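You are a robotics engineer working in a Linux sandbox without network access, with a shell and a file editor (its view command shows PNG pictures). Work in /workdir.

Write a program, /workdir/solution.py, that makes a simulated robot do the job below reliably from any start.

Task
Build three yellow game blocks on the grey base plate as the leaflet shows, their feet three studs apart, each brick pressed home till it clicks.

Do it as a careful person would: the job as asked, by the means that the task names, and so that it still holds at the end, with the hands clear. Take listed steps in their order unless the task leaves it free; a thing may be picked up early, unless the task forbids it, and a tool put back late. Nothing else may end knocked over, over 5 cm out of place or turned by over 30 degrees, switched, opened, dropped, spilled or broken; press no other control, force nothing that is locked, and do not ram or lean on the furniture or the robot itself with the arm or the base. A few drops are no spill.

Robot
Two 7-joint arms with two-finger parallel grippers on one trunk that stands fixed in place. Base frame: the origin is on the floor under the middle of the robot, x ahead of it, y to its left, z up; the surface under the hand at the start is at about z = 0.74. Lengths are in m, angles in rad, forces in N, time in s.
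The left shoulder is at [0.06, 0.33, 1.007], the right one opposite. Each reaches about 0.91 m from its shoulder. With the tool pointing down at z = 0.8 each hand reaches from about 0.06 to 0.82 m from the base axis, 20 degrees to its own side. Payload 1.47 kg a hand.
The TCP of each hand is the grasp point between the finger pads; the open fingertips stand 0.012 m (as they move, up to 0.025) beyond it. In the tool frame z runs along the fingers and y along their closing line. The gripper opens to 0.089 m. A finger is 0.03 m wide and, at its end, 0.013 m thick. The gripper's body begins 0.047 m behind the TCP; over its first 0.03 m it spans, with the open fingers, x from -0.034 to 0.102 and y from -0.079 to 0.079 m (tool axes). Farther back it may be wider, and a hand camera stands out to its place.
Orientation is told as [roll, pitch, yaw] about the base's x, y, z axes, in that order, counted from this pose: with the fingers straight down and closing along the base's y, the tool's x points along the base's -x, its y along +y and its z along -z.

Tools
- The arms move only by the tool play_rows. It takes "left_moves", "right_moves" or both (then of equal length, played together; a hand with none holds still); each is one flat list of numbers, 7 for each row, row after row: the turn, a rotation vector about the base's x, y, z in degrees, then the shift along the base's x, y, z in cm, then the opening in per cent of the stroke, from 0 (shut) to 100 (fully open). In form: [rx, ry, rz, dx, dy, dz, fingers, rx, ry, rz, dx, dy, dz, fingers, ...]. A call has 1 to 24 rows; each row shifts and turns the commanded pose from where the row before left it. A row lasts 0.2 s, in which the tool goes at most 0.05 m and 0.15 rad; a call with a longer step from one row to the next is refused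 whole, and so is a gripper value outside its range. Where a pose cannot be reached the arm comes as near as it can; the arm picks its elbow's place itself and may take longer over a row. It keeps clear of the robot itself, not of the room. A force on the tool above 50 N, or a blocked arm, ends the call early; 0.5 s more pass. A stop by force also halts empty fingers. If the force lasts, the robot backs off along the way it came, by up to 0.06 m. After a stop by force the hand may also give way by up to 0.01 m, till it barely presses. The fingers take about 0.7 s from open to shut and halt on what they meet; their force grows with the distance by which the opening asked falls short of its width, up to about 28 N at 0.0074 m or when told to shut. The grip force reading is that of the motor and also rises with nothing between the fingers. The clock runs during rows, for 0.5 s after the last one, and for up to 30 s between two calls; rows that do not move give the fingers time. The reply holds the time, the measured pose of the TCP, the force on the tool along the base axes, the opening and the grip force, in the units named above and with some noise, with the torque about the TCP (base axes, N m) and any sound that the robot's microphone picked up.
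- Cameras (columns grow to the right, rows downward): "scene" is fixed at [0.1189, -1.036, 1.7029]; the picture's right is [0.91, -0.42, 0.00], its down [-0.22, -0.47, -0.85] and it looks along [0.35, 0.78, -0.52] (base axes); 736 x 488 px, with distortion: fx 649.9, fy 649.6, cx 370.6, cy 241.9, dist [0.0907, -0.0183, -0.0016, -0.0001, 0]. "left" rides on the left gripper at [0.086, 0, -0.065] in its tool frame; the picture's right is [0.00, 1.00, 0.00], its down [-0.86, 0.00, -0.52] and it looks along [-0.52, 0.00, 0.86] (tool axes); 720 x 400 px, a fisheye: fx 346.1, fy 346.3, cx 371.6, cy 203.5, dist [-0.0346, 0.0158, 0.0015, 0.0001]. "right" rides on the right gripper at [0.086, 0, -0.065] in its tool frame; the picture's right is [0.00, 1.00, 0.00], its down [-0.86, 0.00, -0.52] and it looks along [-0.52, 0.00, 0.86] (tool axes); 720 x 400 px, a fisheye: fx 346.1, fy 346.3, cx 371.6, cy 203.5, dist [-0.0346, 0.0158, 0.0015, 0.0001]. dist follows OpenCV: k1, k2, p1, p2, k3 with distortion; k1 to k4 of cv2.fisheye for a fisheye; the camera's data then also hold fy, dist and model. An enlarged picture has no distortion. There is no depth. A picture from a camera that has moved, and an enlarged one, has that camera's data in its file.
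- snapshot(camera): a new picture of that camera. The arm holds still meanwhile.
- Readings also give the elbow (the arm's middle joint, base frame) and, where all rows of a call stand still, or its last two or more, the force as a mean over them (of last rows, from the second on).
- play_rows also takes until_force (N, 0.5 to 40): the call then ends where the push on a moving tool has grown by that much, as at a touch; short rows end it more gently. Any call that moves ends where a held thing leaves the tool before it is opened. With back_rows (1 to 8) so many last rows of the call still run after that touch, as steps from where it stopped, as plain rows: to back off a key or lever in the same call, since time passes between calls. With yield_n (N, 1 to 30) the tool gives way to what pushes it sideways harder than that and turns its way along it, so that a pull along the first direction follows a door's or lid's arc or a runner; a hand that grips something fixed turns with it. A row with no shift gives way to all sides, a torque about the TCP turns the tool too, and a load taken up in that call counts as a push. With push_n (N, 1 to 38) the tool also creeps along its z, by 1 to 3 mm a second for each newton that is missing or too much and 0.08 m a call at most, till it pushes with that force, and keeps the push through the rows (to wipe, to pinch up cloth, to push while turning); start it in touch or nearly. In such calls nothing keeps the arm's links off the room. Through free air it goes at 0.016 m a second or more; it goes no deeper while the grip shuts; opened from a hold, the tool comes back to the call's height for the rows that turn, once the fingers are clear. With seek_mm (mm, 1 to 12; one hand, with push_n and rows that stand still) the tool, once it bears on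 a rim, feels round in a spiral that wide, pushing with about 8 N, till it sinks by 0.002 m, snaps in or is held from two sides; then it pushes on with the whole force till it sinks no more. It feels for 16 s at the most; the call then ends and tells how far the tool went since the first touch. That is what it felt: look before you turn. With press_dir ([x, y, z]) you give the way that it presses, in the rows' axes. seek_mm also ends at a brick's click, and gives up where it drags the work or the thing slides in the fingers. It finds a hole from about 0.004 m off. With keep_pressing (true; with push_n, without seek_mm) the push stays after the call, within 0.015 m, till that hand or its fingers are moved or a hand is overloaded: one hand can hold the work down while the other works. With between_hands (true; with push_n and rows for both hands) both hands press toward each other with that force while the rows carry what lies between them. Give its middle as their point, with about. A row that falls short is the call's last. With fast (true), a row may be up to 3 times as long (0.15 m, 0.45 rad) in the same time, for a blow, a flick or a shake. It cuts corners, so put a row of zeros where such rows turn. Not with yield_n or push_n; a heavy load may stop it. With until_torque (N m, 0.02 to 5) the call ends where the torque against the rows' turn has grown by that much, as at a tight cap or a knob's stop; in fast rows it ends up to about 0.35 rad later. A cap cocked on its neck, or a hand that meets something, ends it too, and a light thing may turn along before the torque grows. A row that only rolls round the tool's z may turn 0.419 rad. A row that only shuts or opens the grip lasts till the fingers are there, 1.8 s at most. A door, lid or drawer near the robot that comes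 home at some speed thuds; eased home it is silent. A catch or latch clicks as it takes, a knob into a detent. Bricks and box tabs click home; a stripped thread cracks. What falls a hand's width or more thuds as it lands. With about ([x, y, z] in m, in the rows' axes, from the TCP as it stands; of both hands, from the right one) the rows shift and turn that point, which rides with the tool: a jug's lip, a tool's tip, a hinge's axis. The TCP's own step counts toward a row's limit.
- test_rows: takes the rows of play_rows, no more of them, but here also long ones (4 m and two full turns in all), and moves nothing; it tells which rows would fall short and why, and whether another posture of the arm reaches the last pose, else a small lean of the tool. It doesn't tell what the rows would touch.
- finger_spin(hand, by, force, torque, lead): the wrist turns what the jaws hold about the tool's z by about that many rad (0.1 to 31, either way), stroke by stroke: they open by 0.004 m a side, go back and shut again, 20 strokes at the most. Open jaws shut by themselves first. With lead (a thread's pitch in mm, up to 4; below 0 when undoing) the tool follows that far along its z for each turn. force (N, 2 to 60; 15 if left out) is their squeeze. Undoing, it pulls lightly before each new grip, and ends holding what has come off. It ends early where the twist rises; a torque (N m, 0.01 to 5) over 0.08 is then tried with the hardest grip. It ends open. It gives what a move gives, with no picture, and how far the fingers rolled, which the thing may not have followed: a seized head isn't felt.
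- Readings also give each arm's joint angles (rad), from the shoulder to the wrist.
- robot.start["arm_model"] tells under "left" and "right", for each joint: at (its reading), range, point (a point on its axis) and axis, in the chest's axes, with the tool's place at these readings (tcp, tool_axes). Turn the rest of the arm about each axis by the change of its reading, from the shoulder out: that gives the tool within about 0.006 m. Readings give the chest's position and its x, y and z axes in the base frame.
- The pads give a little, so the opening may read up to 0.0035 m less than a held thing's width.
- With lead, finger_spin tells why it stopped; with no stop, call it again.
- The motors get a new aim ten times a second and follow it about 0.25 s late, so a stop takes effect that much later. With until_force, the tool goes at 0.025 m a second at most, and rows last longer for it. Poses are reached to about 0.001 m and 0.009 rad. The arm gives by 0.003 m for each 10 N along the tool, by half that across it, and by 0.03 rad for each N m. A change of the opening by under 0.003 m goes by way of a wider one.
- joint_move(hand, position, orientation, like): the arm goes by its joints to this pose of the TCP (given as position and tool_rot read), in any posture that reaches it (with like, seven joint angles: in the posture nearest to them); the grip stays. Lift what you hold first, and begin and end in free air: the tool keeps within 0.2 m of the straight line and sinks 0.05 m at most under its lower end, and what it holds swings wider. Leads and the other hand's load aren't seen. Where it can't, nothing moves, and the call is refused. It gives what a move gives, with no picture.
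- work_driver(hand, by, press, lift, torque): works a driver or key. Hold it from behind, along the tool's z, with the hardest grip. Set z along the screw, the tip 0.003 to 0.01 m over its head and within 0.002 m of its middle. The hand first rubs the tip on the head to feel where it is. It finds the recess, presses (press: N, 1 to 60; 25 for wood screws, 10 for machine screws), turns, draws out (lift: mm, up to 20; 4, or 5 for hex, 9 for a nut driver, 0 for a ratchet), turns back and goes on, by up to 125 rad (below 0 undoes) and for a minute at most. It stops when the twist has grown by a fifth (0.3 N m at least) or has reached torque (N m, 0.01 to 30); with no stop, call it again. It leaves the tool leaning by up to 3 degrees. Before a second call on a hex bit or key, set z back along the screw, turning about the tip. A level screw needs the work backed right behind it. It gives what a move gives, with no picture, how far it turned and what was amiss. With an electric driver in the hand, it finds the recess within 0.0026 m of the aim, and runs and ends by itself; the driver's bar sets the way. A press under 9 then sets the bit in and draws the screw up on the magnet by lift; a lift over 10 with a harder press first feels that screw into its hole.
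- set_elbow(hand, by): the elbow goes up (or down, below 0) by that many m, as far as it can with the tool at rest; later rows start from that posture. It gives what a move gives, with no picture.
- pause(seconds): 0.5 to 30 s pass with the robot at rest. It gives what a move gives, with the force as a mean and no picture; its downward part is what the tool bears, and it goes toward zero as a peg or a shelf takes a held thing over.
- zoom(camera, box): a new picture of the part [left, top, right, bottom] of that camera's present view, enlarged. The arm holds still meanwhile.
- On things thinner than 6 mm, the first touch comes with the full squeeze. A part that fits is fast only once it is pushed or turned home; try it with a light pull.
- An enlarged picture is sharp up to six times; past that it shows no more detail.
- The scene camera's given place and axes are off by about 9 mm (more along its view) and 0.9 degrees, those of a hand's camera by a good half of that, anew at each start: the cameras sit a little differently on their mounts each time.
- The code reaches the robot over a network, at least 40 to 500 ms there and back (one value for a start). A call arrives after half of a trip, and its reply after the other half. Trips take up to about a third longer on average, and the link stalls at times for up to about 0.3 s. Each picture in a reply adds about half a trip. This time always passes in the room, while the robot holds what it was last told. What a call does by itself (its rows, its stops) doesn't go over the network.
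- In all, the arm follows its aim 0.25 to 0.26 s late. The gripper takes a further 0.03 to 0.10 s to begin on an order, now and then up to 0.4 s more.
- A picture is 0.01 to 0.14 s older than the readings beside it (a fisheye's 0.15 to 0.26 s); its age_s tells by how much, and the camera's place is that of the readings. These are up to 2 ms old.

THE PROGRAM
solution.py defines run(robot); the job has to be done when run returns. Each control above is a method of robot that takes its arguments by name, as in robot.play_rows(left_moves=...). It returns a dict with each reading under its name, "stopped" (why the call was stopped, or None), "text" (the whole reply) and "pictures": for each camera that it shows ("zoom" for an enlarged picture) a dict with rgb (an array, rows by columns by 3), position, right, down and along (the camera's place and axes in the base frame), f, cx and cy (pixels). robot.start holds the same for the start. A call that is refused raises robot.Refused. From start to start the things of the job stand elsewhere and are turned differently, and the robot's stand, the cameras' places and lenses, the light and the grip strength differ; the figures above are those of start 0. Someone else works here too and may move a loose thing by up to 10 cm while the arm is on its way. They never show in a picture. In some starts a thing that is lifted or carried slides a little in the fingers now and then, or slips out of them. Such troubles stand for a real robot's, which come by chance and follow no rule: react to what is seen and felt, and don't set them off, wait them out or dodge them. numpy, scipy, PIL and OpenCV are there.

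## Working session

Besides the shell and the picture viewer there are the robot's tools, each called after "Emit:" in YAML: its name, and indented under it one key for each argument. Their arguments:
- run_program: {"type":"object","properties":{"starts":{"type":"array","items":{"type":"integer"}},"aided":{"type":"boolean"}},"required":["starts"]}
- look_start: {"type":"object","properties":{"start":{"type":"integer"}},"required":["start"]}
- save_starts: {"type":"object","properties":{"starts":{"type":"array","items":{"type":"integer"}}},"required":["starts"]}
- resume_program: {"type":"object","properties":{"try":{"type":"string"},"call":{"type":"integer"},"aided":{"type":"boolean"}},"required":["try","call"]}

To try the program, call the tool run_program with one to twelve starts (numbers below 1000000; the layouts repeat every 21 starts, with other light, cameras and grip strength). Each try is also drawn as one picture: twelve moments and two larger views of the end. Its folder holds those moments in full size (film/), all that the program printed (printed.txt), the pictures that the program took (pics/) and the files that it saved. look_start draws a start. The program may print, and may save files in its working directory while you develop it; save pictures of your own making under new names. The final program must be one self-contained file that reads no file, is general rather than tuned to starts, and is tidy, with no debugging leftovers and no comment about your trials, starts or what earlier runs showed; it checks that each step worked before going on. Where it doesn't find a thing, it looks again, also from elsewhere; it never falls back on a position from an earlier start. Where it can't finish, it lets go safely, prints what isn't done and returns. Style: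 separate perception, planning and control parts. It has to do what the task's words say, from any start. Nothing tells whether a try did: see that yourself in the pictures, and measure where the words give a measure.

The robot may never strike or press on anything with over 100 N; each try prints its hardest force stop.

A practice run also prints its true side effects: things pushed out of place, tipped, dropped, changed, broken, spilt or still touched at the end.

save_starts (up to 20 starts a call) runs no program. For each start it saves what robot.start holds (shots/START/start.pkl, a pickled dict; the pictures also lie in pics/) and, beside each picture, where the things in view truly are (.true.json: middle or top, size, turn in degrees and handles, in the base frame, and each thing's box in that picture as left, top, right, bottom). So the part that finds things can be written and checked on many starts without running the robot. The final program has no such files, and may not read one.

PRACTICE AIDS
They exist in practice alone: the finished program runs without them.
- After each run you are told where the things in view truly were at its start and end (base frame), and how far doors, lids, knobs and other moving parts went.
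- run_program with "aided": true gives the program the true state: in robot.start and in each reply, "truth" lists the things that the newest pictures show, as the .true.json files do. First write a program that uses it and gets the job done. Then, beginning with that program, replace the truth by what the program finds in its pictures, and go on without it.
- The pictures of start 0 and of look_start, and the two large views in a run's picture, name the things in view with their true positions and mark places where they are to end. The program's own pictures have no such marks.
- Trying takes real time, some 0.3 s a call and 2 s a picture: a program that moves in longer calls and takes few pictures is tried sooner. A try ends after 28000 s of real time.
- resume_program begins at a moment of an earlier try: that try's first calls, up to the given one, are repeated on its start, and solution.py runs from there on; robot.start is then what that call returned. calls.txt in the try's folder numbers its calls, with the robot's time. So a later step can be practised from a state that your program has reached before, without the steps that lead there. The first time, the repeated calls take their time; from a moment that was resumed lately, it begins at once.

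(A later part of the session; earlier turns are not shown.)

```bash
cd /workdir; cat dev/f3b_find.py dev/f3c_plate.py dev/f3d_scene.py dev/f4a_kin.py
```

```text
class TopView:
    """One view unrolled on the work area: where it is yellow, and where it is grey and studded."""

    def __init__(self, scene, view, boxes=(), step=0.001):
        self.raster = scene.room.raster(step, rim=0.03)
        self.inside = scene.room.depth(self.raster.xy) > 0.003
        hidden = view.hidden(boxes, scene.slack)
        yellow = (view.log[..., 0] + view.log[..., 1]) / 2 - view.log[..., 2]
        features = np.dstack([yellow, view.log[..., 1]])
        low, seen_low = view.unroll(features, self.raster.at(scene.table_z + 0.002), hidden)
        high, seen_high = view.unroll(yellow, self.raster.at(scene.table_z + 0.008), hidden)
        self.seen = seen_low & seen_high & self.inside
        table = np.percentile(low[self.seen, 0], 15) if self.seen.any() else 0.0
        self.tint, self.brightness = low[..., 0] - table, low[..., 1]
        self.yellow = np.clip((np.minimum(low[..., 0], high) - table - 0.3) / 0.12, 0, 1) * self.seen

    def plate_evidence(self):
        """Above zero where the plate may be, below zero on the bare table, zero where nothing tells."""
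        step = self.raster.step
        detail = np.abs(self.brightness - cv2.GaussianBlur(self.brightness, (0, 0), 0.002 / step))
        studded = np.clip(cv2.GaussianBlur(detail, (0, 0), 0.003 / step) / 0.015 - 1, -1, 1)
        grey = np.clip((self.tint - 0.11) / 0.06, -1, 1)
        bricks = cv2.dilate((self.tint > 0.4).astype(np.uint8), np.ones((5, 5), np.uint8)) > 0
        return ((studded + grey) / 2 * (self.seen & ~bricks)).astype(np.float32)


def best_rectangle(raster, evidence, size, rim, yaws):
    """Where a rectangle best covers the evidence and its surroundings don't: a score up to 1, x, y, yaw."""
    best = (-np.inf,)
    for yaw in yaws:
        reach = np.hypot(*size[:2]) / 2 + 1.5 * rim
        inner = raster.rectangle(size, yaw, reach)
        ring = raster.rectangle(size + 2 * rim, yaw, reach) - inner
        scores = cv2.filter2D(evidence, -1, (inner - ring) / inner.sum(), borderType=cv2.BORDER_CONSTANT)
        row, column = np.unravel_index(scores.argmax(), scores.shape)
        best = max(best, (scores[row, column], raster.x[row], raster.y[column], yaw))
    return best


def fit_brick(view, guess, boxes, reach, yaws=(0.0,)):
    """The pose of a brick near guess, at the same height and tilt, and how well it fits."""
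    outline = Outline(view, guess, ONE_BRICK, boxes)
    if len(outline) < 40:
        return guess, 0.0
    scale = view.scale(guess[:3, 3])
    brick = best_shift(outline, guess, reach, reach / 4, yaws, int(np.clip(round(0.0005 * scale), 1, 2)))
    outline = Outline(view, brick, ONE_BRICK, boxes)
    brick = fit_pose([outline], brick, ON_THE_TABLE, (max(3, round(0.0007 * scale)), 3, 2, 2))
    return brick, outline.quality(brick)


class BrickFinder:
    """Finds the loose bricks in one view."""

    GOOD = 0.28

    def __init__(self, scene, view, boxes=()):
        self.scene, self.view = scene, view
        self.boxes = [*scene.built_boxes(0.002), *boxes]
        self.top = TopView(scene, view, self.boxes)

    def guesses(self):
        """Rough poses of whatever is yellow, taken for bricks that stand upright."""
        raster, yellow = self.top.raster, self.top.yellow
        count, labels, stats, _ = cv2.connectedComponentsWithStats((yellow > 0.5).astype(np.uint8))
        for label in range(1, count):
            column, row, columns, rows, area = stats[label]
            window = np.s_[max(0, row - 20):row + rows + 20, max(0, column - 20):column + columns + 20]
            blob, part = (labels[window] == label).astype(np.float32), raster.part(window)
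            while area > 90:
                _, x, y, yaw = best_rectangle(part, blob, BRICK, 0.002, np.arange(0, np.pi, np.pi / 18))
                guess = flat_pose(x, y, self.scene.table_z, yaw)
                covered = BRICK_SHAPE.box(guess).distance(part.at(self.scene.table_z + 0.005)) < 0.006
                if blob[covered].sum() <= 90:
                    break
                blob[covered] = 0
                area = blob.sum()
                yield guess

    def refine(self, guess):
        return fit_brick(self.view, guess, self.boxes, 0.003, np.radians([-8, -4, 0, 4, 8]))

    def sees_all_of(self, brick):
        corners = BRICK_SHAPE.box(brick, 0.002).corners()
        return self.view.shows(corners, [box.moved(np.eye(4), 0.001) for box in self.boxes]).all()


def slide_of(view, held):
    """How far the held brick appears to be from its pose held in the tool frame."""
    before = view.tool @ held
    after = best_shift(Outline(view, before, ONE_BRICK), before, 0.002, 0.0005, [0.0], 1)
    outline = Outline(view, after, ONE_BRICK)
    after = fit_pose([outline], after, ANYHOW)
    if outline.quality(after) < BrickFinder.GOOD:
        return np.inf
    moved = np.linalg.norm(outline.pixels(after)[0] - outline.pixels(before)[0], axis=1)
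    return np.percentile(moved, 90) / view.scale(before[:3, 3])


def stud_miss(error):
    """How far the outer studs miss their places when a brick is off by x, y, z and yaw."""
    x, y, _, yaw = np.abs(error)
    return np.hypot(x + yaw * PITCH / 2, y + yaw * 1.5 * PITCH)


class PlateFinder:
    """Finds the plate, with what is built on it, in one view."""

    GOOD = 0.22

    def __init__(self, scene, view, boxes=()):
        self.scene, self.view = scene, view
        self.boxes = boxes

    @staticmethod
    def search(scene, views):
        """The rough pose of the plate anywhere in the views, or None."""
        tops = [TopView(scene, view, step=0.002) for view in views]
        evidence = sum(top.plate_evidence() for top in tops) / np.maximum(1, sum(1 * top.seen for top in tops))
        score, x, y, yaw = best_rectangle(tops[0].raster, evidence.astype(np.float32), PLATE, 0.008,
                                          np.arange(0, np.pi, np.pi / 60))
        return flat_pose(x, y, scene.table_z, yaw) if score > 0.2 else None

    def outline(self, plate):
        return Outline(self.view, plate, self.scene.parts(), self.boxes)

    def on_the_studs(self, guess, heights):
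        """The pose near guess at which the studs match, give or take whole studs."""
        outline = self.outline(guess)
        blur = max(1, round(0.0005 * self.view.scale(guess[:3, 3])))
        sight = (self.view.eye - guess[:3, 3]) / (self.view.eye - guess[:3, 3])[2]
        poses = [best_shift(outline, pose(height * sight) @ guess, PITCH / 2, 0.0008,
                            np.radians(np.arange(-3, 3.1, 0.75)), blur) for height in heights]
        return max(poses, key=lambda T: outline.scores(T, T[None], blur)[0])

    def counted(self, plate):
        """The pose moved by whole studs to where the plate's ends and the bricks on it match too."""
        for _ in range(6):
            outline = self.outline(plate)
            typical = max(self.GOOD, np.percentile(outline.agreement(plate), 60))
            poses = [plate @ pose((u * PITCH, v * PITCH, 0))
                     for u, v in ((0, 0), (1, 0), (-1, 0), (0, 1), (0, -1), (2, 0), (-2, 0))]
            gains = [(outline.agreement(T) - typical / 2) @ self.view.shows(apply(T, outline.points), self.boxes)
                     for T in poses]
            if max(gains) < gains[0] + 6 * typical:
                break
            plate = poses[np.argmax(gains)]
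        return plate

    def track(self, plate, spread=ON_THE_TABLE):
        """The pose fitted to the edges near plate, and how well it fits."""
        outline = self.outline(plate)
        if len(outline) < 100:
            return plate, 0.0
        plate = fit_pose([outline], plate, spread, (4, 3, 2, 2))
        return plate, outline.quality(plate)

    def follow(self, plate):
        """The pose of the plate after it may have been dragged a little, or None."""
        if len(self.outline(plate)) < 100:
            return None
        plate, quality = self.track(best_shift(self.outline(plate), plate, 0.002, 0.0004, [0.0], 2))
        return plate if quality > 2 * self.GOOD else self.find(plate)

    def find(self, guess, calibrated=True):
        """The pose of the plate within some millimetres of guess, or None."""
        if len(self.outline(guess)) < 100:
            return None
        spread = ON_THE_TABLE if calibrated else ANYHOW
        plate = self.on_the_studs(guess, [0.0] if calibrated else np.arange(-0.012, 0.013, 0.003))
        plate, quality = self.track(self.counted(self.track(plate, spread)[0]), spread)
        return plate if quality > self.GOOD else None


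def calibrate(sightings, table_z):
    """The camera's mount, the table's height, the plate's pose and the largest misfit in metres.

    sightings are views from several sides, each with the plate's pose as fitted freely to it alone.
    """
    grid = np.array([(u, v, PLATE[2]) for u in np.linspace(-0.075, 0.075, 7) for v in (-0.02, 0.02)])
    marks = [grid[view.shows(apply(plate, grid))] for view, plate in sightings]
    pixels = [view.project(apply(plate, points)) for (view, plate), points in zip(sightings, marks)]
    first = sightings[0][1]
    spread = np.array([0.004] * 3 + [0.01] * 3 + [0.02, 0.02, 0.002, 0.1])

    def unpack(x):
        return NOMINAL_MOUNT @ small_pose(x[:6]), flat_pose(*(x[6:] + (*first[:2, 3], table_z, yaw_of(first))))

    def misfits(x):
        mount, plate = unpack(x)
        return np.concatenate([(view.lens.project(apply(inverse(view.tool @ mount) @ plate, points)) - uv).ravel()
                               / view.scale(plate[:3, 3]) for (view, _), points, uv in zip(sightings, marks, pixels)])

    x = least_squares(lambda v: np.append(misfits(v * spread) / 0.0002, v), np.zeros(10)).x * spread
    mount, plate = unpack(x)
    return mount, plate, np.abs(misfits(x)).max()


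@dataclass(eq=False)
class Brick:
    """A loose brick; it is sure once its edges were matched in a picture."""
    pose: np.ndarray
    sure: bool = True

    @property
    def middle(self):
        return apply(self.pose, UP * BRICK[2] / 2)


class Scene:
    """What is known of the table: the room, the plate, the bricks built on it and the loose ones."""

    def __init__(self):
        self.table_z = NOMINAL_TABLE_Z
        self.slack = 0.006          # how far the camera may misplace things
        self.room = None
        self.plate = None
        self.built = []
        self.loose = []

    def parts(self):
        return [(PLATE_SHAPE, np.eye(4)), *((BRICK_SHAPE, slot) for slot in self.built)]

    def built_boxes(self, grow=0.0):
        return [BRICK_SHAPE.box(self.plate @ slot, grow, studs=True) for slot in self.built]

    def loose_boxes(self, grow=0.0, but=None):
        return [BRICK_SHAPE.box(brick.pose, grow, studs=True) for brick in self.loose if brick is not but]

    def is_upright(self, brick):
        """Whether a brick stands on the table with its studs up."""
        return brick.pose[2, 2] > 0.998 and abs(brick.pose[2, 3] - self.table_z) < 0.001

    def brick_near(self, point, reach):
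        near = [brick for brick in self.loose if np.linalg.norm(brick.middle - point) < reach]
        return min(near, key=lambda brick: np.linalg.norm(brick.middle - point), default=None)

    def note_bricks(self, view, boxes=()):
        """Bring the loose bricks up to date, as far as the view shows them."""
        finder = BrickFinder(self, view, boxes)
        self.loose = [brick for brick in self.loose if not finder.sees_all_of(brick.pose)]
        fresh = []
        for place, quality in sorted(map(finder.refine, finder.guesses()), key=lambda found: -found[1]):
            brick = Brick(place, quality > finder.GOOD)
            other = self.brick_near(brick.middle, 0.015 if brick.sure else 0.028)
            if other is not None:
                if other in fresh or not brick.sure or other.sure:
                    continue
                self.loose.remove(other)
            self.loose.append(brick)
            fresh.append(brick)


# ============================================================================================
# Planning
# ============================================================================================

class Kinematics:
    """The left arm's chain of joints.  Its swivel is the elbow's angle from upright, away from the wall."""

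    JOINT_STIFFNESS = np.array([1300, 1300, 870, 870, 870, 700, 700.0])         # N m / rad
    TOOL_GIVE = np.array([0.00015, 0.00015, 0.0003])                            # m / N
    LIMIT_MARGINS = np.array([[0.2, 0.2, 0.2, 0.65, 0.2, 0.2, 0.2], [-0.2, -0.2, -0.2, -0.1, -0.2, -0.2, -0.2]]).T
    HOME = np.array([0.95, 0.8, -0.9, 1.9, 0.8, 0.9, 0.0])
    UNFOLDING = np.array([0.05, 0.05, 0.85, 1.9, 0.05, 1.2, 1.8])     # the elbow comes over the shoulder here
    SWIVEL = 0.6

    def __init__(self, start):
        model = start["arm_model"]["left"]
        chest = pose(start["chest position"], np.array(start["chest axes"]).T)
        self.rest, self.limits = np.array(model["at"]), np.array(model["range"]) + self.LIMIT_MARGINS
        self.points = apply(chest, model["point"])
        self.axes = np.array(model["axis"]) @ chest[:3, :3].T
        self.axes /= np.linalg.norm(self.axes, axis=1, keepdims=True)
        self.tool = chest @ pose(model["tcp"], np.array(model["tool_axes"]).T)

    def chain(self, joints):
        """The tool's pose, and a point on each joint's axis and that axis."""
        T, points, axes = np.eye(4), [], []
        for point, axis, angle in zip(self.points, self.axes, joints - self.rest):
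            points.append(T[:3, :3] @ point + T[:3, 3])
            axes.append(T[:3, :3] @ axis)
            R = turn(axis * angle)
            T = T @ pose(point - R @ point, R)
        return T @ self.tool, np.array(points), np.array(axes)

    @staticmethod
    def jacobian(points, axes, at):
        return np.vstack([np.cross(axes, at - points).T, axes.T])

    @staticmethod
    def swivel(points):
        shoulder, elbow, wrist = points[[1, 3, 5]]
        inward = unit(np.cross(wrist - shoulder, UP))
        upward = unit(np.cross(inward, wrist - shoulder))
        return np.arctan2((elbow - shoulder) @ inward, (elbow - shoulder) @ upward)

    def approach(self, goal, joints, swivel=None):
        """The joint angles at goal, or None.  Without a swivel they change as little as they can."""
        joints = np.array(joints, float)
        for _ in range(12):
            tool, points, axes = self.chain(joints)
            error, J = step_between(tool, goal), self.jacobian(points, axes, tool[:3, 3])
            if swivel is not None:
                line = unit(points[5] - points[1])
                sweep = np.cross(line, points[3] - points[1])
                error = np.append(error, wrap(swivel - self.swivel(points)) * (sweep @ sweep))
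                J = np.vstack([J, sweep @ self.jacobian(points, axes, points[3])[:3] * (np.arange(7) < 3)])
            if np.abs(error).max() < 0.0005:
                return joints
            step = J.T @ np.linalg.solve(J @ J.T + 1e-5 * np.eye(len(J)), error)
            joints += step * min(1, 0.5 / np.abs(step).max())
        return None

    def posture(self, goal, swivel=SWIVEL):
        """The joint angles at goal with that swivel, or None if they come near their limits."""
        seed = self.HOME.copy()
        seed[6] += wrap(yaw_of(goal) - yaw_of(self.chain(seed)[0]))
        joints = self.approach(goal, seed, swivel)
        if joints is None:
            return None
        joints[6] = wrap(joints[6])
        return joints if self.within_limits(joints) else None

    def within_limits(self, joints, slack=0.0):
        return ((joints > self.limits[:, 0] - slack) & (joints < self.limits[:, 1] + slack)).all()

    def housings(self, joints):
        """Middles and radii of balls round the parts of the elbow and the wrist that stand out."""
        _, points, axes = self.chain(joints)
        elbow, wrist, flange = points[[3, 5, 6]]
        forearm = wrist + axes[4] * ((elbow - wrist) @ axes[4])
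        return (np.array([elbow + 0.09 * axes[3], forearm + 0.085 * axes[3], wrist + 0.06 * axes[5],
                          wrist + 0.055 * axes[5] + 0.08 * axes[4], flange + 0.11 * axes[6]]),
                np.array([0.065, 0.06, 0.055, 0.045, 0.05]))

    def give(self, joints, contact):
        """How far the tool is shifted and turned (six values) by each newton that pushes up at contact."""
        tool, points, axes = self.chain(joints)
        torques = self.jacobian(points, axes, contact)[2]
        give = self.jacobian(points, axes, tool[:3, 3]) @ (torques / self.JOINT_STIFFNESS)
        give[:3] += tool[:3, :3] @ (self.TOOL_GIVE * tool[2, :3])
        return give
```

```bash
cd /workdir; cat dev/f4b_plan.py dev/f4c_pick.py dev/f5_ctl.py
```

```text
class Planner:
    """Chooses tool poses and routes that keep the hand off the room and the things on the table."""

    WALL_MARGIN = 0.002
    LEAFLET_MARGIN = 0.012
    LEAFLET_SLOPE = 0.25
    BOARD_HEIGHT = 0.045

    def __init__(self, kinematics, scene):
        self.kinematics = kinematics
        self.scene = scene
        self._skins = {}

    # ---- clearances

    def skin(self, width):
        """Points on the surface of the hand, in the tool frame."""
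        key = round(width, 3)
        if key not in self._skins:
            fingers = finger_boxes(key)
            self._skins[key] = np.concatenate([*(box.skin(0.0035) for box in fingers[:2]),
                                               *(box.skin(0.006) for box in fingers[2:4]),
                                               *(box.skin(0.012) for box in (*fingers[4:], *BODY_BOXES))])
        return self._skins[key]

    def room_gaps(self, points):
        """How far the points stay from the wall and from the leaflet, less the margins."""
        room, height = self.scene.room, points[:, 2] - self.scene.table_z
        return (room.wall.depth(points).min() - self.WALL_MARGIN,
                (room.leaflet.depth(points) + self.LEAFLET_SLOPE * height).min() - self.LEAFLET_MARGIN)

    def obstacles(self, but=None, loose=True):
        scene = self.scene
        boxes = scene.loose_boxes(0.0025, but) if loose else []
        if scene.plate is not None:
            boxes += [PLATE_SHAPE.box(scene.plate, 0.001, studs=True), *scene.built_boxes(0.0008)]
        return boxes

    def is_clear(self, tool, width, obstacles):
        points = apply(tool, self.skin(width))
        height = points[:, 2] - self.scene.table_z
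        if height.min() < 0.001 or min(self.room_gaps(points)) < 0:
            return False
        if self.scene.room.board.depth(points[height < self.BOARD_HEIGHT]).min(initial=1) < 0.003:
            return False
        low = points[height < 0.05]
        if len(low) == 0:
            return True
        first, last = low.min(axis=0), low.max(axis=0)
        for box in obstacles:
            reach = np.abs(box.frame[:3, :3]) @ box.half
            if (box.centre + reach > first).all() and (box.centre - reach < last).all():
                if box.distance(low).min() < 0:
                    return False
        return True

    def arm_is_clear(self, joints):
        middles, radii = self.kinematics.housings(joints)
        return (self.scene.room.wall.depth(middles) > radii).all()

    def reaches(self, tool):
        """Whether the arm reaches the pose with its wrist and elbow clear of the wall."""
        joints = self.kinematics.posture(tool)
        return joints is not None and self.arm_is_clear(joints)

    def travel_level(self):
        """The height that the hand and its load keep above on their way."""
        tops = [box.corners()[:, 2].max() for box in self.obstacles()]
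        return max([self.scene.table_z + 0.018, *tops]) + 0.012

    def raised(self, tool, width, least=0.0):
        """The pose straight above tool from which the hand can travel."""
        lowest = apply(tool, self.skin(width))[:, 2].min() - TIP_HEIGHT
        return lifted(tool, max(least, self.travel_level() - lowest))

    def pushed_clear(self, tool, width, slack=0.0):
        """The pose moved as little as needed to clear the wall and the leaflet, and to travel."""
        room, tool = self.scene.room, self.raised(tool, width)
        for border, gap in zip((room.wall, room.leaflet), self.room_gaps(apply(tool, self.skin(width)))):
            tool[:2, 3] += border.inward * max(0, slack - gap)
        return tool

    # ---- routes

    def path(self, start, goal, roll, width, detour):
        """Tool poses from start up to the travel level and across to goal; the wrist turns by about roll.

        detour (0 to 1) draws the path toward the middle of the arm's range.
        """
        middle = np.array([0.55, self.scene.room.wall.point[1] - 0.25, self.scene.table_z + 0.14])
        swing = wrap(yaw_of(goal) - yaw_of(start))
        swing += 2 * np.pi * np.round((roll - swing) / (2 * np.pi))
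        top = self.raised(start, width)
        first, last = (turn(-UP * yaw_of(T)) @ T[:3, :3] for T in (start, goal))
        tilt = rotvec_of(last @ first.T)
        length = apart(top, goal) + 0.1 * (abs(swing) + np.linalg.norm(tilt)) + 0.3 * detour
        poses = [start, top]
        for s in np.linspace(0, 1, 2 + int(length / 0.02))[1:-1]:
            straight = (1 - s) * top[:3, 3] + s * goal[:3, 3]
            T = pose(straight + detour * np.sin(np.pi * s) * (middle - straight),
                     turn(UP * (yaw_of(start) + s * swing)) @ turn(s * tilt) @ first)
            poses.append(self.pushed_clear(T, width, min(0.04, 0.5 * length * min(s, 1 - s))))
        return [*poses, goal]

    def postures_along(self, poses, joints):
        """The joint angles that the arm takes by itself along the poses, as far as they are safe."""
        postures = [joints]
        for T in poses[1:]:
            joints = self.kinematics.approach(T, joints)
            if joints is None or not self.kinematics.within_limits(joints, 0.1):
                break
            if not self.arm_is_clear(joints) and apart(T, poses[0]) > 0.06:
                break
            postures.append(joints)
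        return postures

    def route(self, start, joints, goal, width, below=None):
        """The legs of a way to goal, each a list of poses with the posture to take first, or None.

        The elbow drifts as the hand turns, so it may have to be swung back on the way.
        below is a pose that the hand is to sink to afterwards.
        """
        final = self.kinematics.posture(goal)
        if final is None:
            return None
        for detour in (0.0, 0.3, 0.8):
            poses = self.path(start, goal, final[6] - joints[6], width, detour)
            whole = poses if below is None else [*poses, below]
            forward = self.postures_along(whole, joints)
            if len(forward) == len(whole) and self.arm_is_clear(forward[-1]):
                if abs(Kinematics.swivel(self.kinematics.chain(forward[-1])[1]) - Kinematics.SWIVEL) < 0.25:
                    return [(None, poses)]
            backward = self.postures_along(poses[::-1], final)
            shared = range(max(1, len(poses) - len(backward)), min(len(forward), len(poses)))
            if shared:
                k = shared[len(shared) // 2]
                stop = self.pushed_clear(lifted(poses[k], 0.015), width, 0.025)
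                return [(None, [*poses[:k + 1], stop]), (backward[len(poses) - 1 - k], [stop, *poses[k:]])]
        return None

    def survey_poses(self, shift=0.0):
        """Poses from which the camera looks down on the right, middle and left part of the work area."""
        wall, front = self.scene.room.wall, self.scene.room.front
        return [tool_pose((min(0.58, front.point[0] + 0.2) + shift, wall.point[1] - inside, self.scene.table_z + 0.19),
                          -np.pi / 2, np.radians(20)) for inside in (0.45, 0.29, 0.125)]

    def viewpoint(self, point, yaw, lean, distance=0.16):
        """A pose near the given turn and lean from which the camera sees point, or None."""
        spot = NOMINAL_MOUNT[:3, 3] + distance * np.array([-0.5, 0, 0.866])
        for swing, more in sorted(itertools.product(np.arange(-1.5, 1.6, 0.5), (0, 0.25, -0.25, 0.5)),
                                  key=lambda c: abs(c[0]) + 1.5 * abs(c[1])):
            R = tool_pose((0, 0, 0), yaw + swing, lean + more)[:3, :3]
            wanted = pose(point - R @ spot, R)
            tool = self.pushed_clear(wanted, STROKE, 0.01)
            if np.hypot(*(tool - wanted)[:2, 3]) < 0.3 * distance and self.reaches(tool):
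                return tool
        return None


@dataclass
class Grasp:
    """A way to take a brick: the tool's pose, the opening on the way down, and the width gripped."""
    brick: Brick
    tool: np.ndarray
    opening: float
    span: float
    cost: float

    @property
    def held(self):
        return inverse(self.tool) @ self.brick.pose


class GraspPlanner:
    """Chooses which brick to take and how, and where the tool is when it puts the brick down.

    A style of grasp is the brick's axis along the closing line, its offset from the middle of the pads
    as a part of its width, the tool's lean, and the tool's skew against the brick.  Building needs the
    ends and an upright tool; the largest offset leaves the pads clear of a brick beside the held one.
    """

    BUILDING = [(0, offset, 0.0, 0.0) for offset in (0.0, 0.33, -0.33, 0.66, -0.66)]
    MOVING = [(axis, offset, np.radians(lean), np.radians(skew))
              for axis in (0, 1) for skew in (0, 12, -12, 25, -25)
              for offset, lean in ((0, 0), (0.6, 0), (-0.6, 0), (0, 15), (0, -15), (0, 30), (0, -30), (0, -38),
                                   (-0.3, -38), (0, 45), (0.3, 45), (0, 60), (0.25, 60), (0.45, 60))]
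    RELEASE_OPENING = 0.040
    LOOK_HEIGHT = 0.045

    def __init__(self, planner):
        self.planner, self.scene = planner, planner.scene
        self.failed = []

    def grasps(self, brick, styles):
        """The grasps of those styles, whether or not there is room for them."""
        bottom = BRICK_SHAPE.box(brick.pose).corners()[:, 2].min()
        for (axis, offset, lean, skew), flip, play in itertools.product(styles, (0, np.pi), (0.005, 0.003)):
            line = brick.pose[:3, axis]
            if abs(line[2]) > 0.35:
                continue
            yaw = np.arctan2(-line[0], line[1]) + flip + skew
            R = tool_pose((0, 0, 0), yaw, lean)[:3, :3]
            # The pads' lowest corner goes where the part of them that meets the brick is balanced.
            side, slope = (-1 if lean > 0 else 1), max(abs(np.tan(lean)), 1e-6)
            reach = min(PAD_HALF_WIDTH, 0.0024 * (1 / slope - slope))
            corner = brick.middle - turn(UP * yaw)[:, 0] * (side * reach - offset * BRICK[1 - axis])
            corner[2] = bottom + (0.0018 if lean else TIP_HEIGHT)
            tool = pose(corner - R @ (side * PAD_HALF_WIDTH, 0, fingertip_reach(BRICK[axis])), R)
            opening = BRICK[axis] * np.cos(skew) + BRICK[1 - axis] * abs(np.sin(skew)) + 2 * play
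            cost = 0.16 * abs(offset) + 0.3 * abs(lean) + (1.5 - axis) * abs(skew) + 0.15 * (play < 0.004)
            cost += 0.2 * (not brick.sure) + sum(np.abs(tool - T).max() < 0.03 for T in self.failed)
            yield Grasp(brick, tool, opening, BRICK[axis], cost)

    def look_pose(self, grasp):
        return self.planner.raised(grasp.tool @ pose((0, 0, -self.LOOK_HEIGHT)), grasp.opening)

    def is_possible(self, grasp):
        planner, look = self.planner, self.look_pose(grasp)
        obstacles = planner.obstacles(but=grasp.brick)
        return (all(planner.is_clear(grasp.tool, width, obstacles) for width in (grasp.opening, grasp.span))
                and planner.is_clear(look, grasp.opening, []) and planner.reaches(grasp.tool) and planner.reaches(look))

    def seats(self, slot, held, obstacles):
        """The slot turned either way round, as far as the hand can put the held brick there."""
        for seat in (slot, slot @ flat_pose(0, 0, 0, np.pi)):
            tool = lifted(self.scene.plate @ seat @ inverse(held), 0.0015)
            if (all(self.planner.is_clear(tool, width, obstacles) for width in (BRICK[0], self.RELEASE_OPENING))
                    and self.planner.reaches(tool) and self.planner.reaches(self.planner.raised(tool, BRICK[0], 0.02))):
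                yield seat

    def cheapest(self, grasps, tool, wanted=lambda grasp: True):
        """The best of the grasps that are possible, for a hand that is now at tool; or None."""
        joints = self.planner.kinematics.posture(tool)
        roll = 0.0 if joints is None else joints[6]

        def cost(grasp):
            return grasp.cost + apart(grasp.tool, tool) + 0.03 * abs(wrap(roll + yaw_of(grasp.tool) - yaw_of(tool)) - roll)

        return next((grasp for grasp in sorted(grasps, key=cost) if self.is_possible(grasp) and wanted(grasp)), None)

    def to_build(self, slot, bricks, tool):
        """A grasp of one of the bricks with which it can go straight to slot, or None."""
        def fits(grasp):
            return any(True for _ in self.seats(slot, grasp.held, self.planner.obstacles(but=grasp.brick)))

        upright = filter(self.scene.is_upright, bricks)
        return self.cheapest((grasp for brick in upright for grasp in self.grasps(brick, self.BUILDING)), tool, fits)

    def to_move(self, bricks, tool):
        """A grasp of one of the bricks that serves to put it elsewhere, or None."""
        return self.cheapest((grasp for brick in bricks for grasp in self.grasps(brick, self.MOVING)), tool)

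    def is_open(self, slot, loose):
        """Whether a brick could be put in slot; with loose, the loose bricks count as being in the way."""
        brick, obstacles = Brick(self.scene.plate @ slot), self.planner.obstacles(loose=loose)
        return any(True for grasp in self.grasps(brick, self.BUILDING) for _ in self.seats(slot, grasp.held, obstacles))

    def free_spot(self, held, opening, tool):
        """A grasp in reverse that leaves the held brick where it can be taken for building, or None."""
        scene, planner = self.scene, self.planner
        raster, obstacles = scene.room.raster(0.01), planner.obstacles()
        spots = raster.at(scene.table_z + 0.003).reshape(-1, 3)
        space = np.min([scene.room.depth(spots) - 0.01, *(box.distance(spots) for box in obstacles)], axis=0)
        cost = (np.linalg.norm(spots - tool[:3, 3], axis=1) - 20 * np.minimum(space, 0.05)
                + 5 * np.maximum(0, 0.13 - scene.room.wall.depth(spots)) + 5 * np.maximum(0, spots[:, 0] - 0.66))
        now = tool @ held
        for k in np.argsort(cost)[:200]:
            for swing in np.radians([0, 45, -45, 90, -90, 135, -135, 180]) if space[k] > 0.022 else ():
                brick = Brick(flat_pose(*spots[k, :2], scene.table_z, np.arctan2(now[1, 0], now[0, 0]) + swing))
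                down = Grasp(brick, brick.pose @ inverse(held), opening, opening, 0.0)
                if self.is_possible(down) and sum(map(self.is_possible, self.grasps(brick, self.BUILDING[3:]))) > 5:
                    return down
        return None


# ============================================================================================
# Control
# ============================================================================================

class Setback(Exception):
    """A step did not work out; the job looks again and carries on."""


class Arm:
    """The left arm, its gripper and its camera."""

    ROW_SHIFT, ROW_TURN, ROWS_PER_CALL = 0.045, 0.14, 24
    STILL = np.zeros(6)

    def __init__(self, robot):
        self.robot = robot
        self.mount = NOMINAL_MOUNT
        self.lens = Lens(robot.start["pictures"]["left"])
        self.opening = STROKE
        self.bias = np.zeros(3)
        self._read(robot.start)

    def _call(self, control, **arguments):
        try:
            self._read(control(**arguments))
        except self.robot.Refused as refusal:
            raise Setback(f"a move was refused: {refusal}") from None

    def _read(self, reply):
        rotation = Rotation.from_euler("xyz", reply["left_tool_rot"]).as_matrix() @ TOOL_DOWN
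        self.reading = pose(reply["left_position"], rotation)
        self.joints = np.array(reply["left_joint angles"])
        self.width = reply["left_width"]
        self.grip_force = reply["left_gripper_force"]
        self.force = np.array(reply.get("left_mean force", reply["left_contact_force"]))
        self.stopped = reply["stopped"]
        self.at_rest = False
        self.clicked = any(line.startswith("heard") and "click" in line for line in reply["text"].split("\n"))

    @property
    def tool(self):
        """The tool's pose as the camera's data would give it; the readings are a little off that."""
        return pose(self.bias) @ self.reading

    # ---- pictures

    def look(self):
        """A picture with the camera's whole field."""
        self.wait()
        return self._view(self.robot.snapshot(camera="left")["pictures"]["left"])

    def zoom(self, point, radius):
        """An enlarged picture of what lies within radius of point, as far as the camera's field allows."""
        self.wait()
        q = apply(inverse(self.tool @ self.mount), point)
        focal, centre, size = self.lens.focal[0], self.lens.centre, self.lens.size
        half = min(focal * np.arctan2(radius, np.linalg.norm(q)), size[1] / 2 - 1)
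        middle = np.clip(self.lens.project(q),
                         (centre[0] - 0.8 * focal + half, half), (centre[0] + 0.8 * focal - half, size[1] - half))
        box = [int(v) for v in (*(middle - half), *(middle + half))]
        return self._view(self.robot.zoom(camera="left", box=box)["pictures"]["zoom"])

    def _view(self, picture):
        view = View(picture, self.mount, self.width)
        self.bias = self.bias + 0.3 * (view.tool - self.tool)[:3, 3]
        return view

    # ---- moves

    def play(self, steps, openings=None, **options):
        """Play steps (shift and rotation vector); openings may give each its own opening."""
        openings = [self.opening] * len(steps) if openings is None else openings
        rows = [[*np.degrees(step[3:]), *(100 * step[:3]), min(100, 100 * opening / STROKE)]
                for step, opening in zip(steps, openings)]
        self.opening = openings[-1]
        for first in range(0, len(rows), self.ROWS_PER_CALL):
            moves = [float(v) for row in rows[first:first + self.ROWS_PER_CALL] for v in row]
            self._call(self.robot.play_rows, left_moves=moves, **options)
            if self.stopped:
                break

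    def follow(self, poses, opening=None):
        """Go through the poses at speed, easing in and out; the opening changes once under way."""
        steps = np.array([step_between(A, B) for A, B in zip(poses, poses[1:])])
        effort = np.maximum(np.linalg.norm(steps[:, :3], axis=1) / self.ROW_SHIFT,
                            np.linalg.norm(steps[:, 3:], axis=1) / self.ROW_TURN) + 1e-9
        passed = np.concatenate([[0], np.cumsum(effort)])
        count = int(np.ceil(passed[-1]))
        marks = np.array([0, *(np.arange(count) + 0.5) / count, 1]) * passed[-1]
        stops = []
        for mark in marks:
            k = min(np.searchsorted(passed, mark, side="right") - 1, len(steps) - 1)
            part = steps[k] * (mark - passed[k]) / effort[k]
            stops.append(pose(poses[k][:3, 3] + part[:3], turn(part[3:]) @ poses[k][:3, :3]))
        rows = [*(step_between(A, B) for A, B in zip(stops, stops[1:])), self.STILL]
        openings = [self.opening if opening is None or k < 3 else opening for k in range(len(rows) + 1)]
        self.play([*rows, self.STILL], openings)
        if self.stopped:
            raise Setback(self.stopped)

    def feel_to(self, goal, force):
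        """Go slowly to goal; True if a touch of that force ended the move."""
        step = step_between(self.tool, goal)
        count = 1 + int(max(np.linalg.norm(step[:3]) / self.ROW_SHIFT, np.linalg.norm(step[3:]) / self.ROW_TURN))
        self.play([step / count] * count, until_force=force)
        return bool(self.stopped)

    def rise(self, height, still=0):
        count = 1 + int(abs(height) / 0.02)
        self.play([pose_step(UP * height / count)] * count + [self.STILL] * still)

    def settle_at(self, goal, posture=None):
        """Go to goal by the joints, which is the arm's finest way, and end near the posture."""
        posture = self.joints if posture is None else posture
        angles = Rotation.from_matrix(goal[:3, :3] @ TOOL_DOWN.T).as_euler("xyz")
        self._call(self.robot.joint_move, hand="left", position=(goal[:3, 3] - self.bias).tolist(),
                   orientation=angles.tolist(), like=posture.tolist())
        if self.stopped:
            raise Setback(self.stopped)

    def nudge(self, steps):
        """A short move in touch with the work; rows that may yield are followed more exactly."""
        self.play([*steps, *[self.STILL] * 3], yield_n=30)
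        if self.stopped:
            raise Setback(self.stopped)

    def set_opening(self, opening):
        self.play([self.STILL], [opening])

    def wait(self):
        """Let the arm come to rest, if it has moved."""
        if not self.at_rest:
            self._call(self.robot.pause, seconds=0.5)
            self.at_rest = True


def park_right_arm(robot):
    """Take the right hand out of the left one's way."""
    shift = np.array([0.40, -0.38, 1.05]) - robot.start["right_position"]
    count = 1 + int(np.linalg.norm(shift) / 0.04)
    robot.play_rows(right_moves=[0, 0, 0, *(float(v) for v in 100 * shift / count), 100] * count)
```

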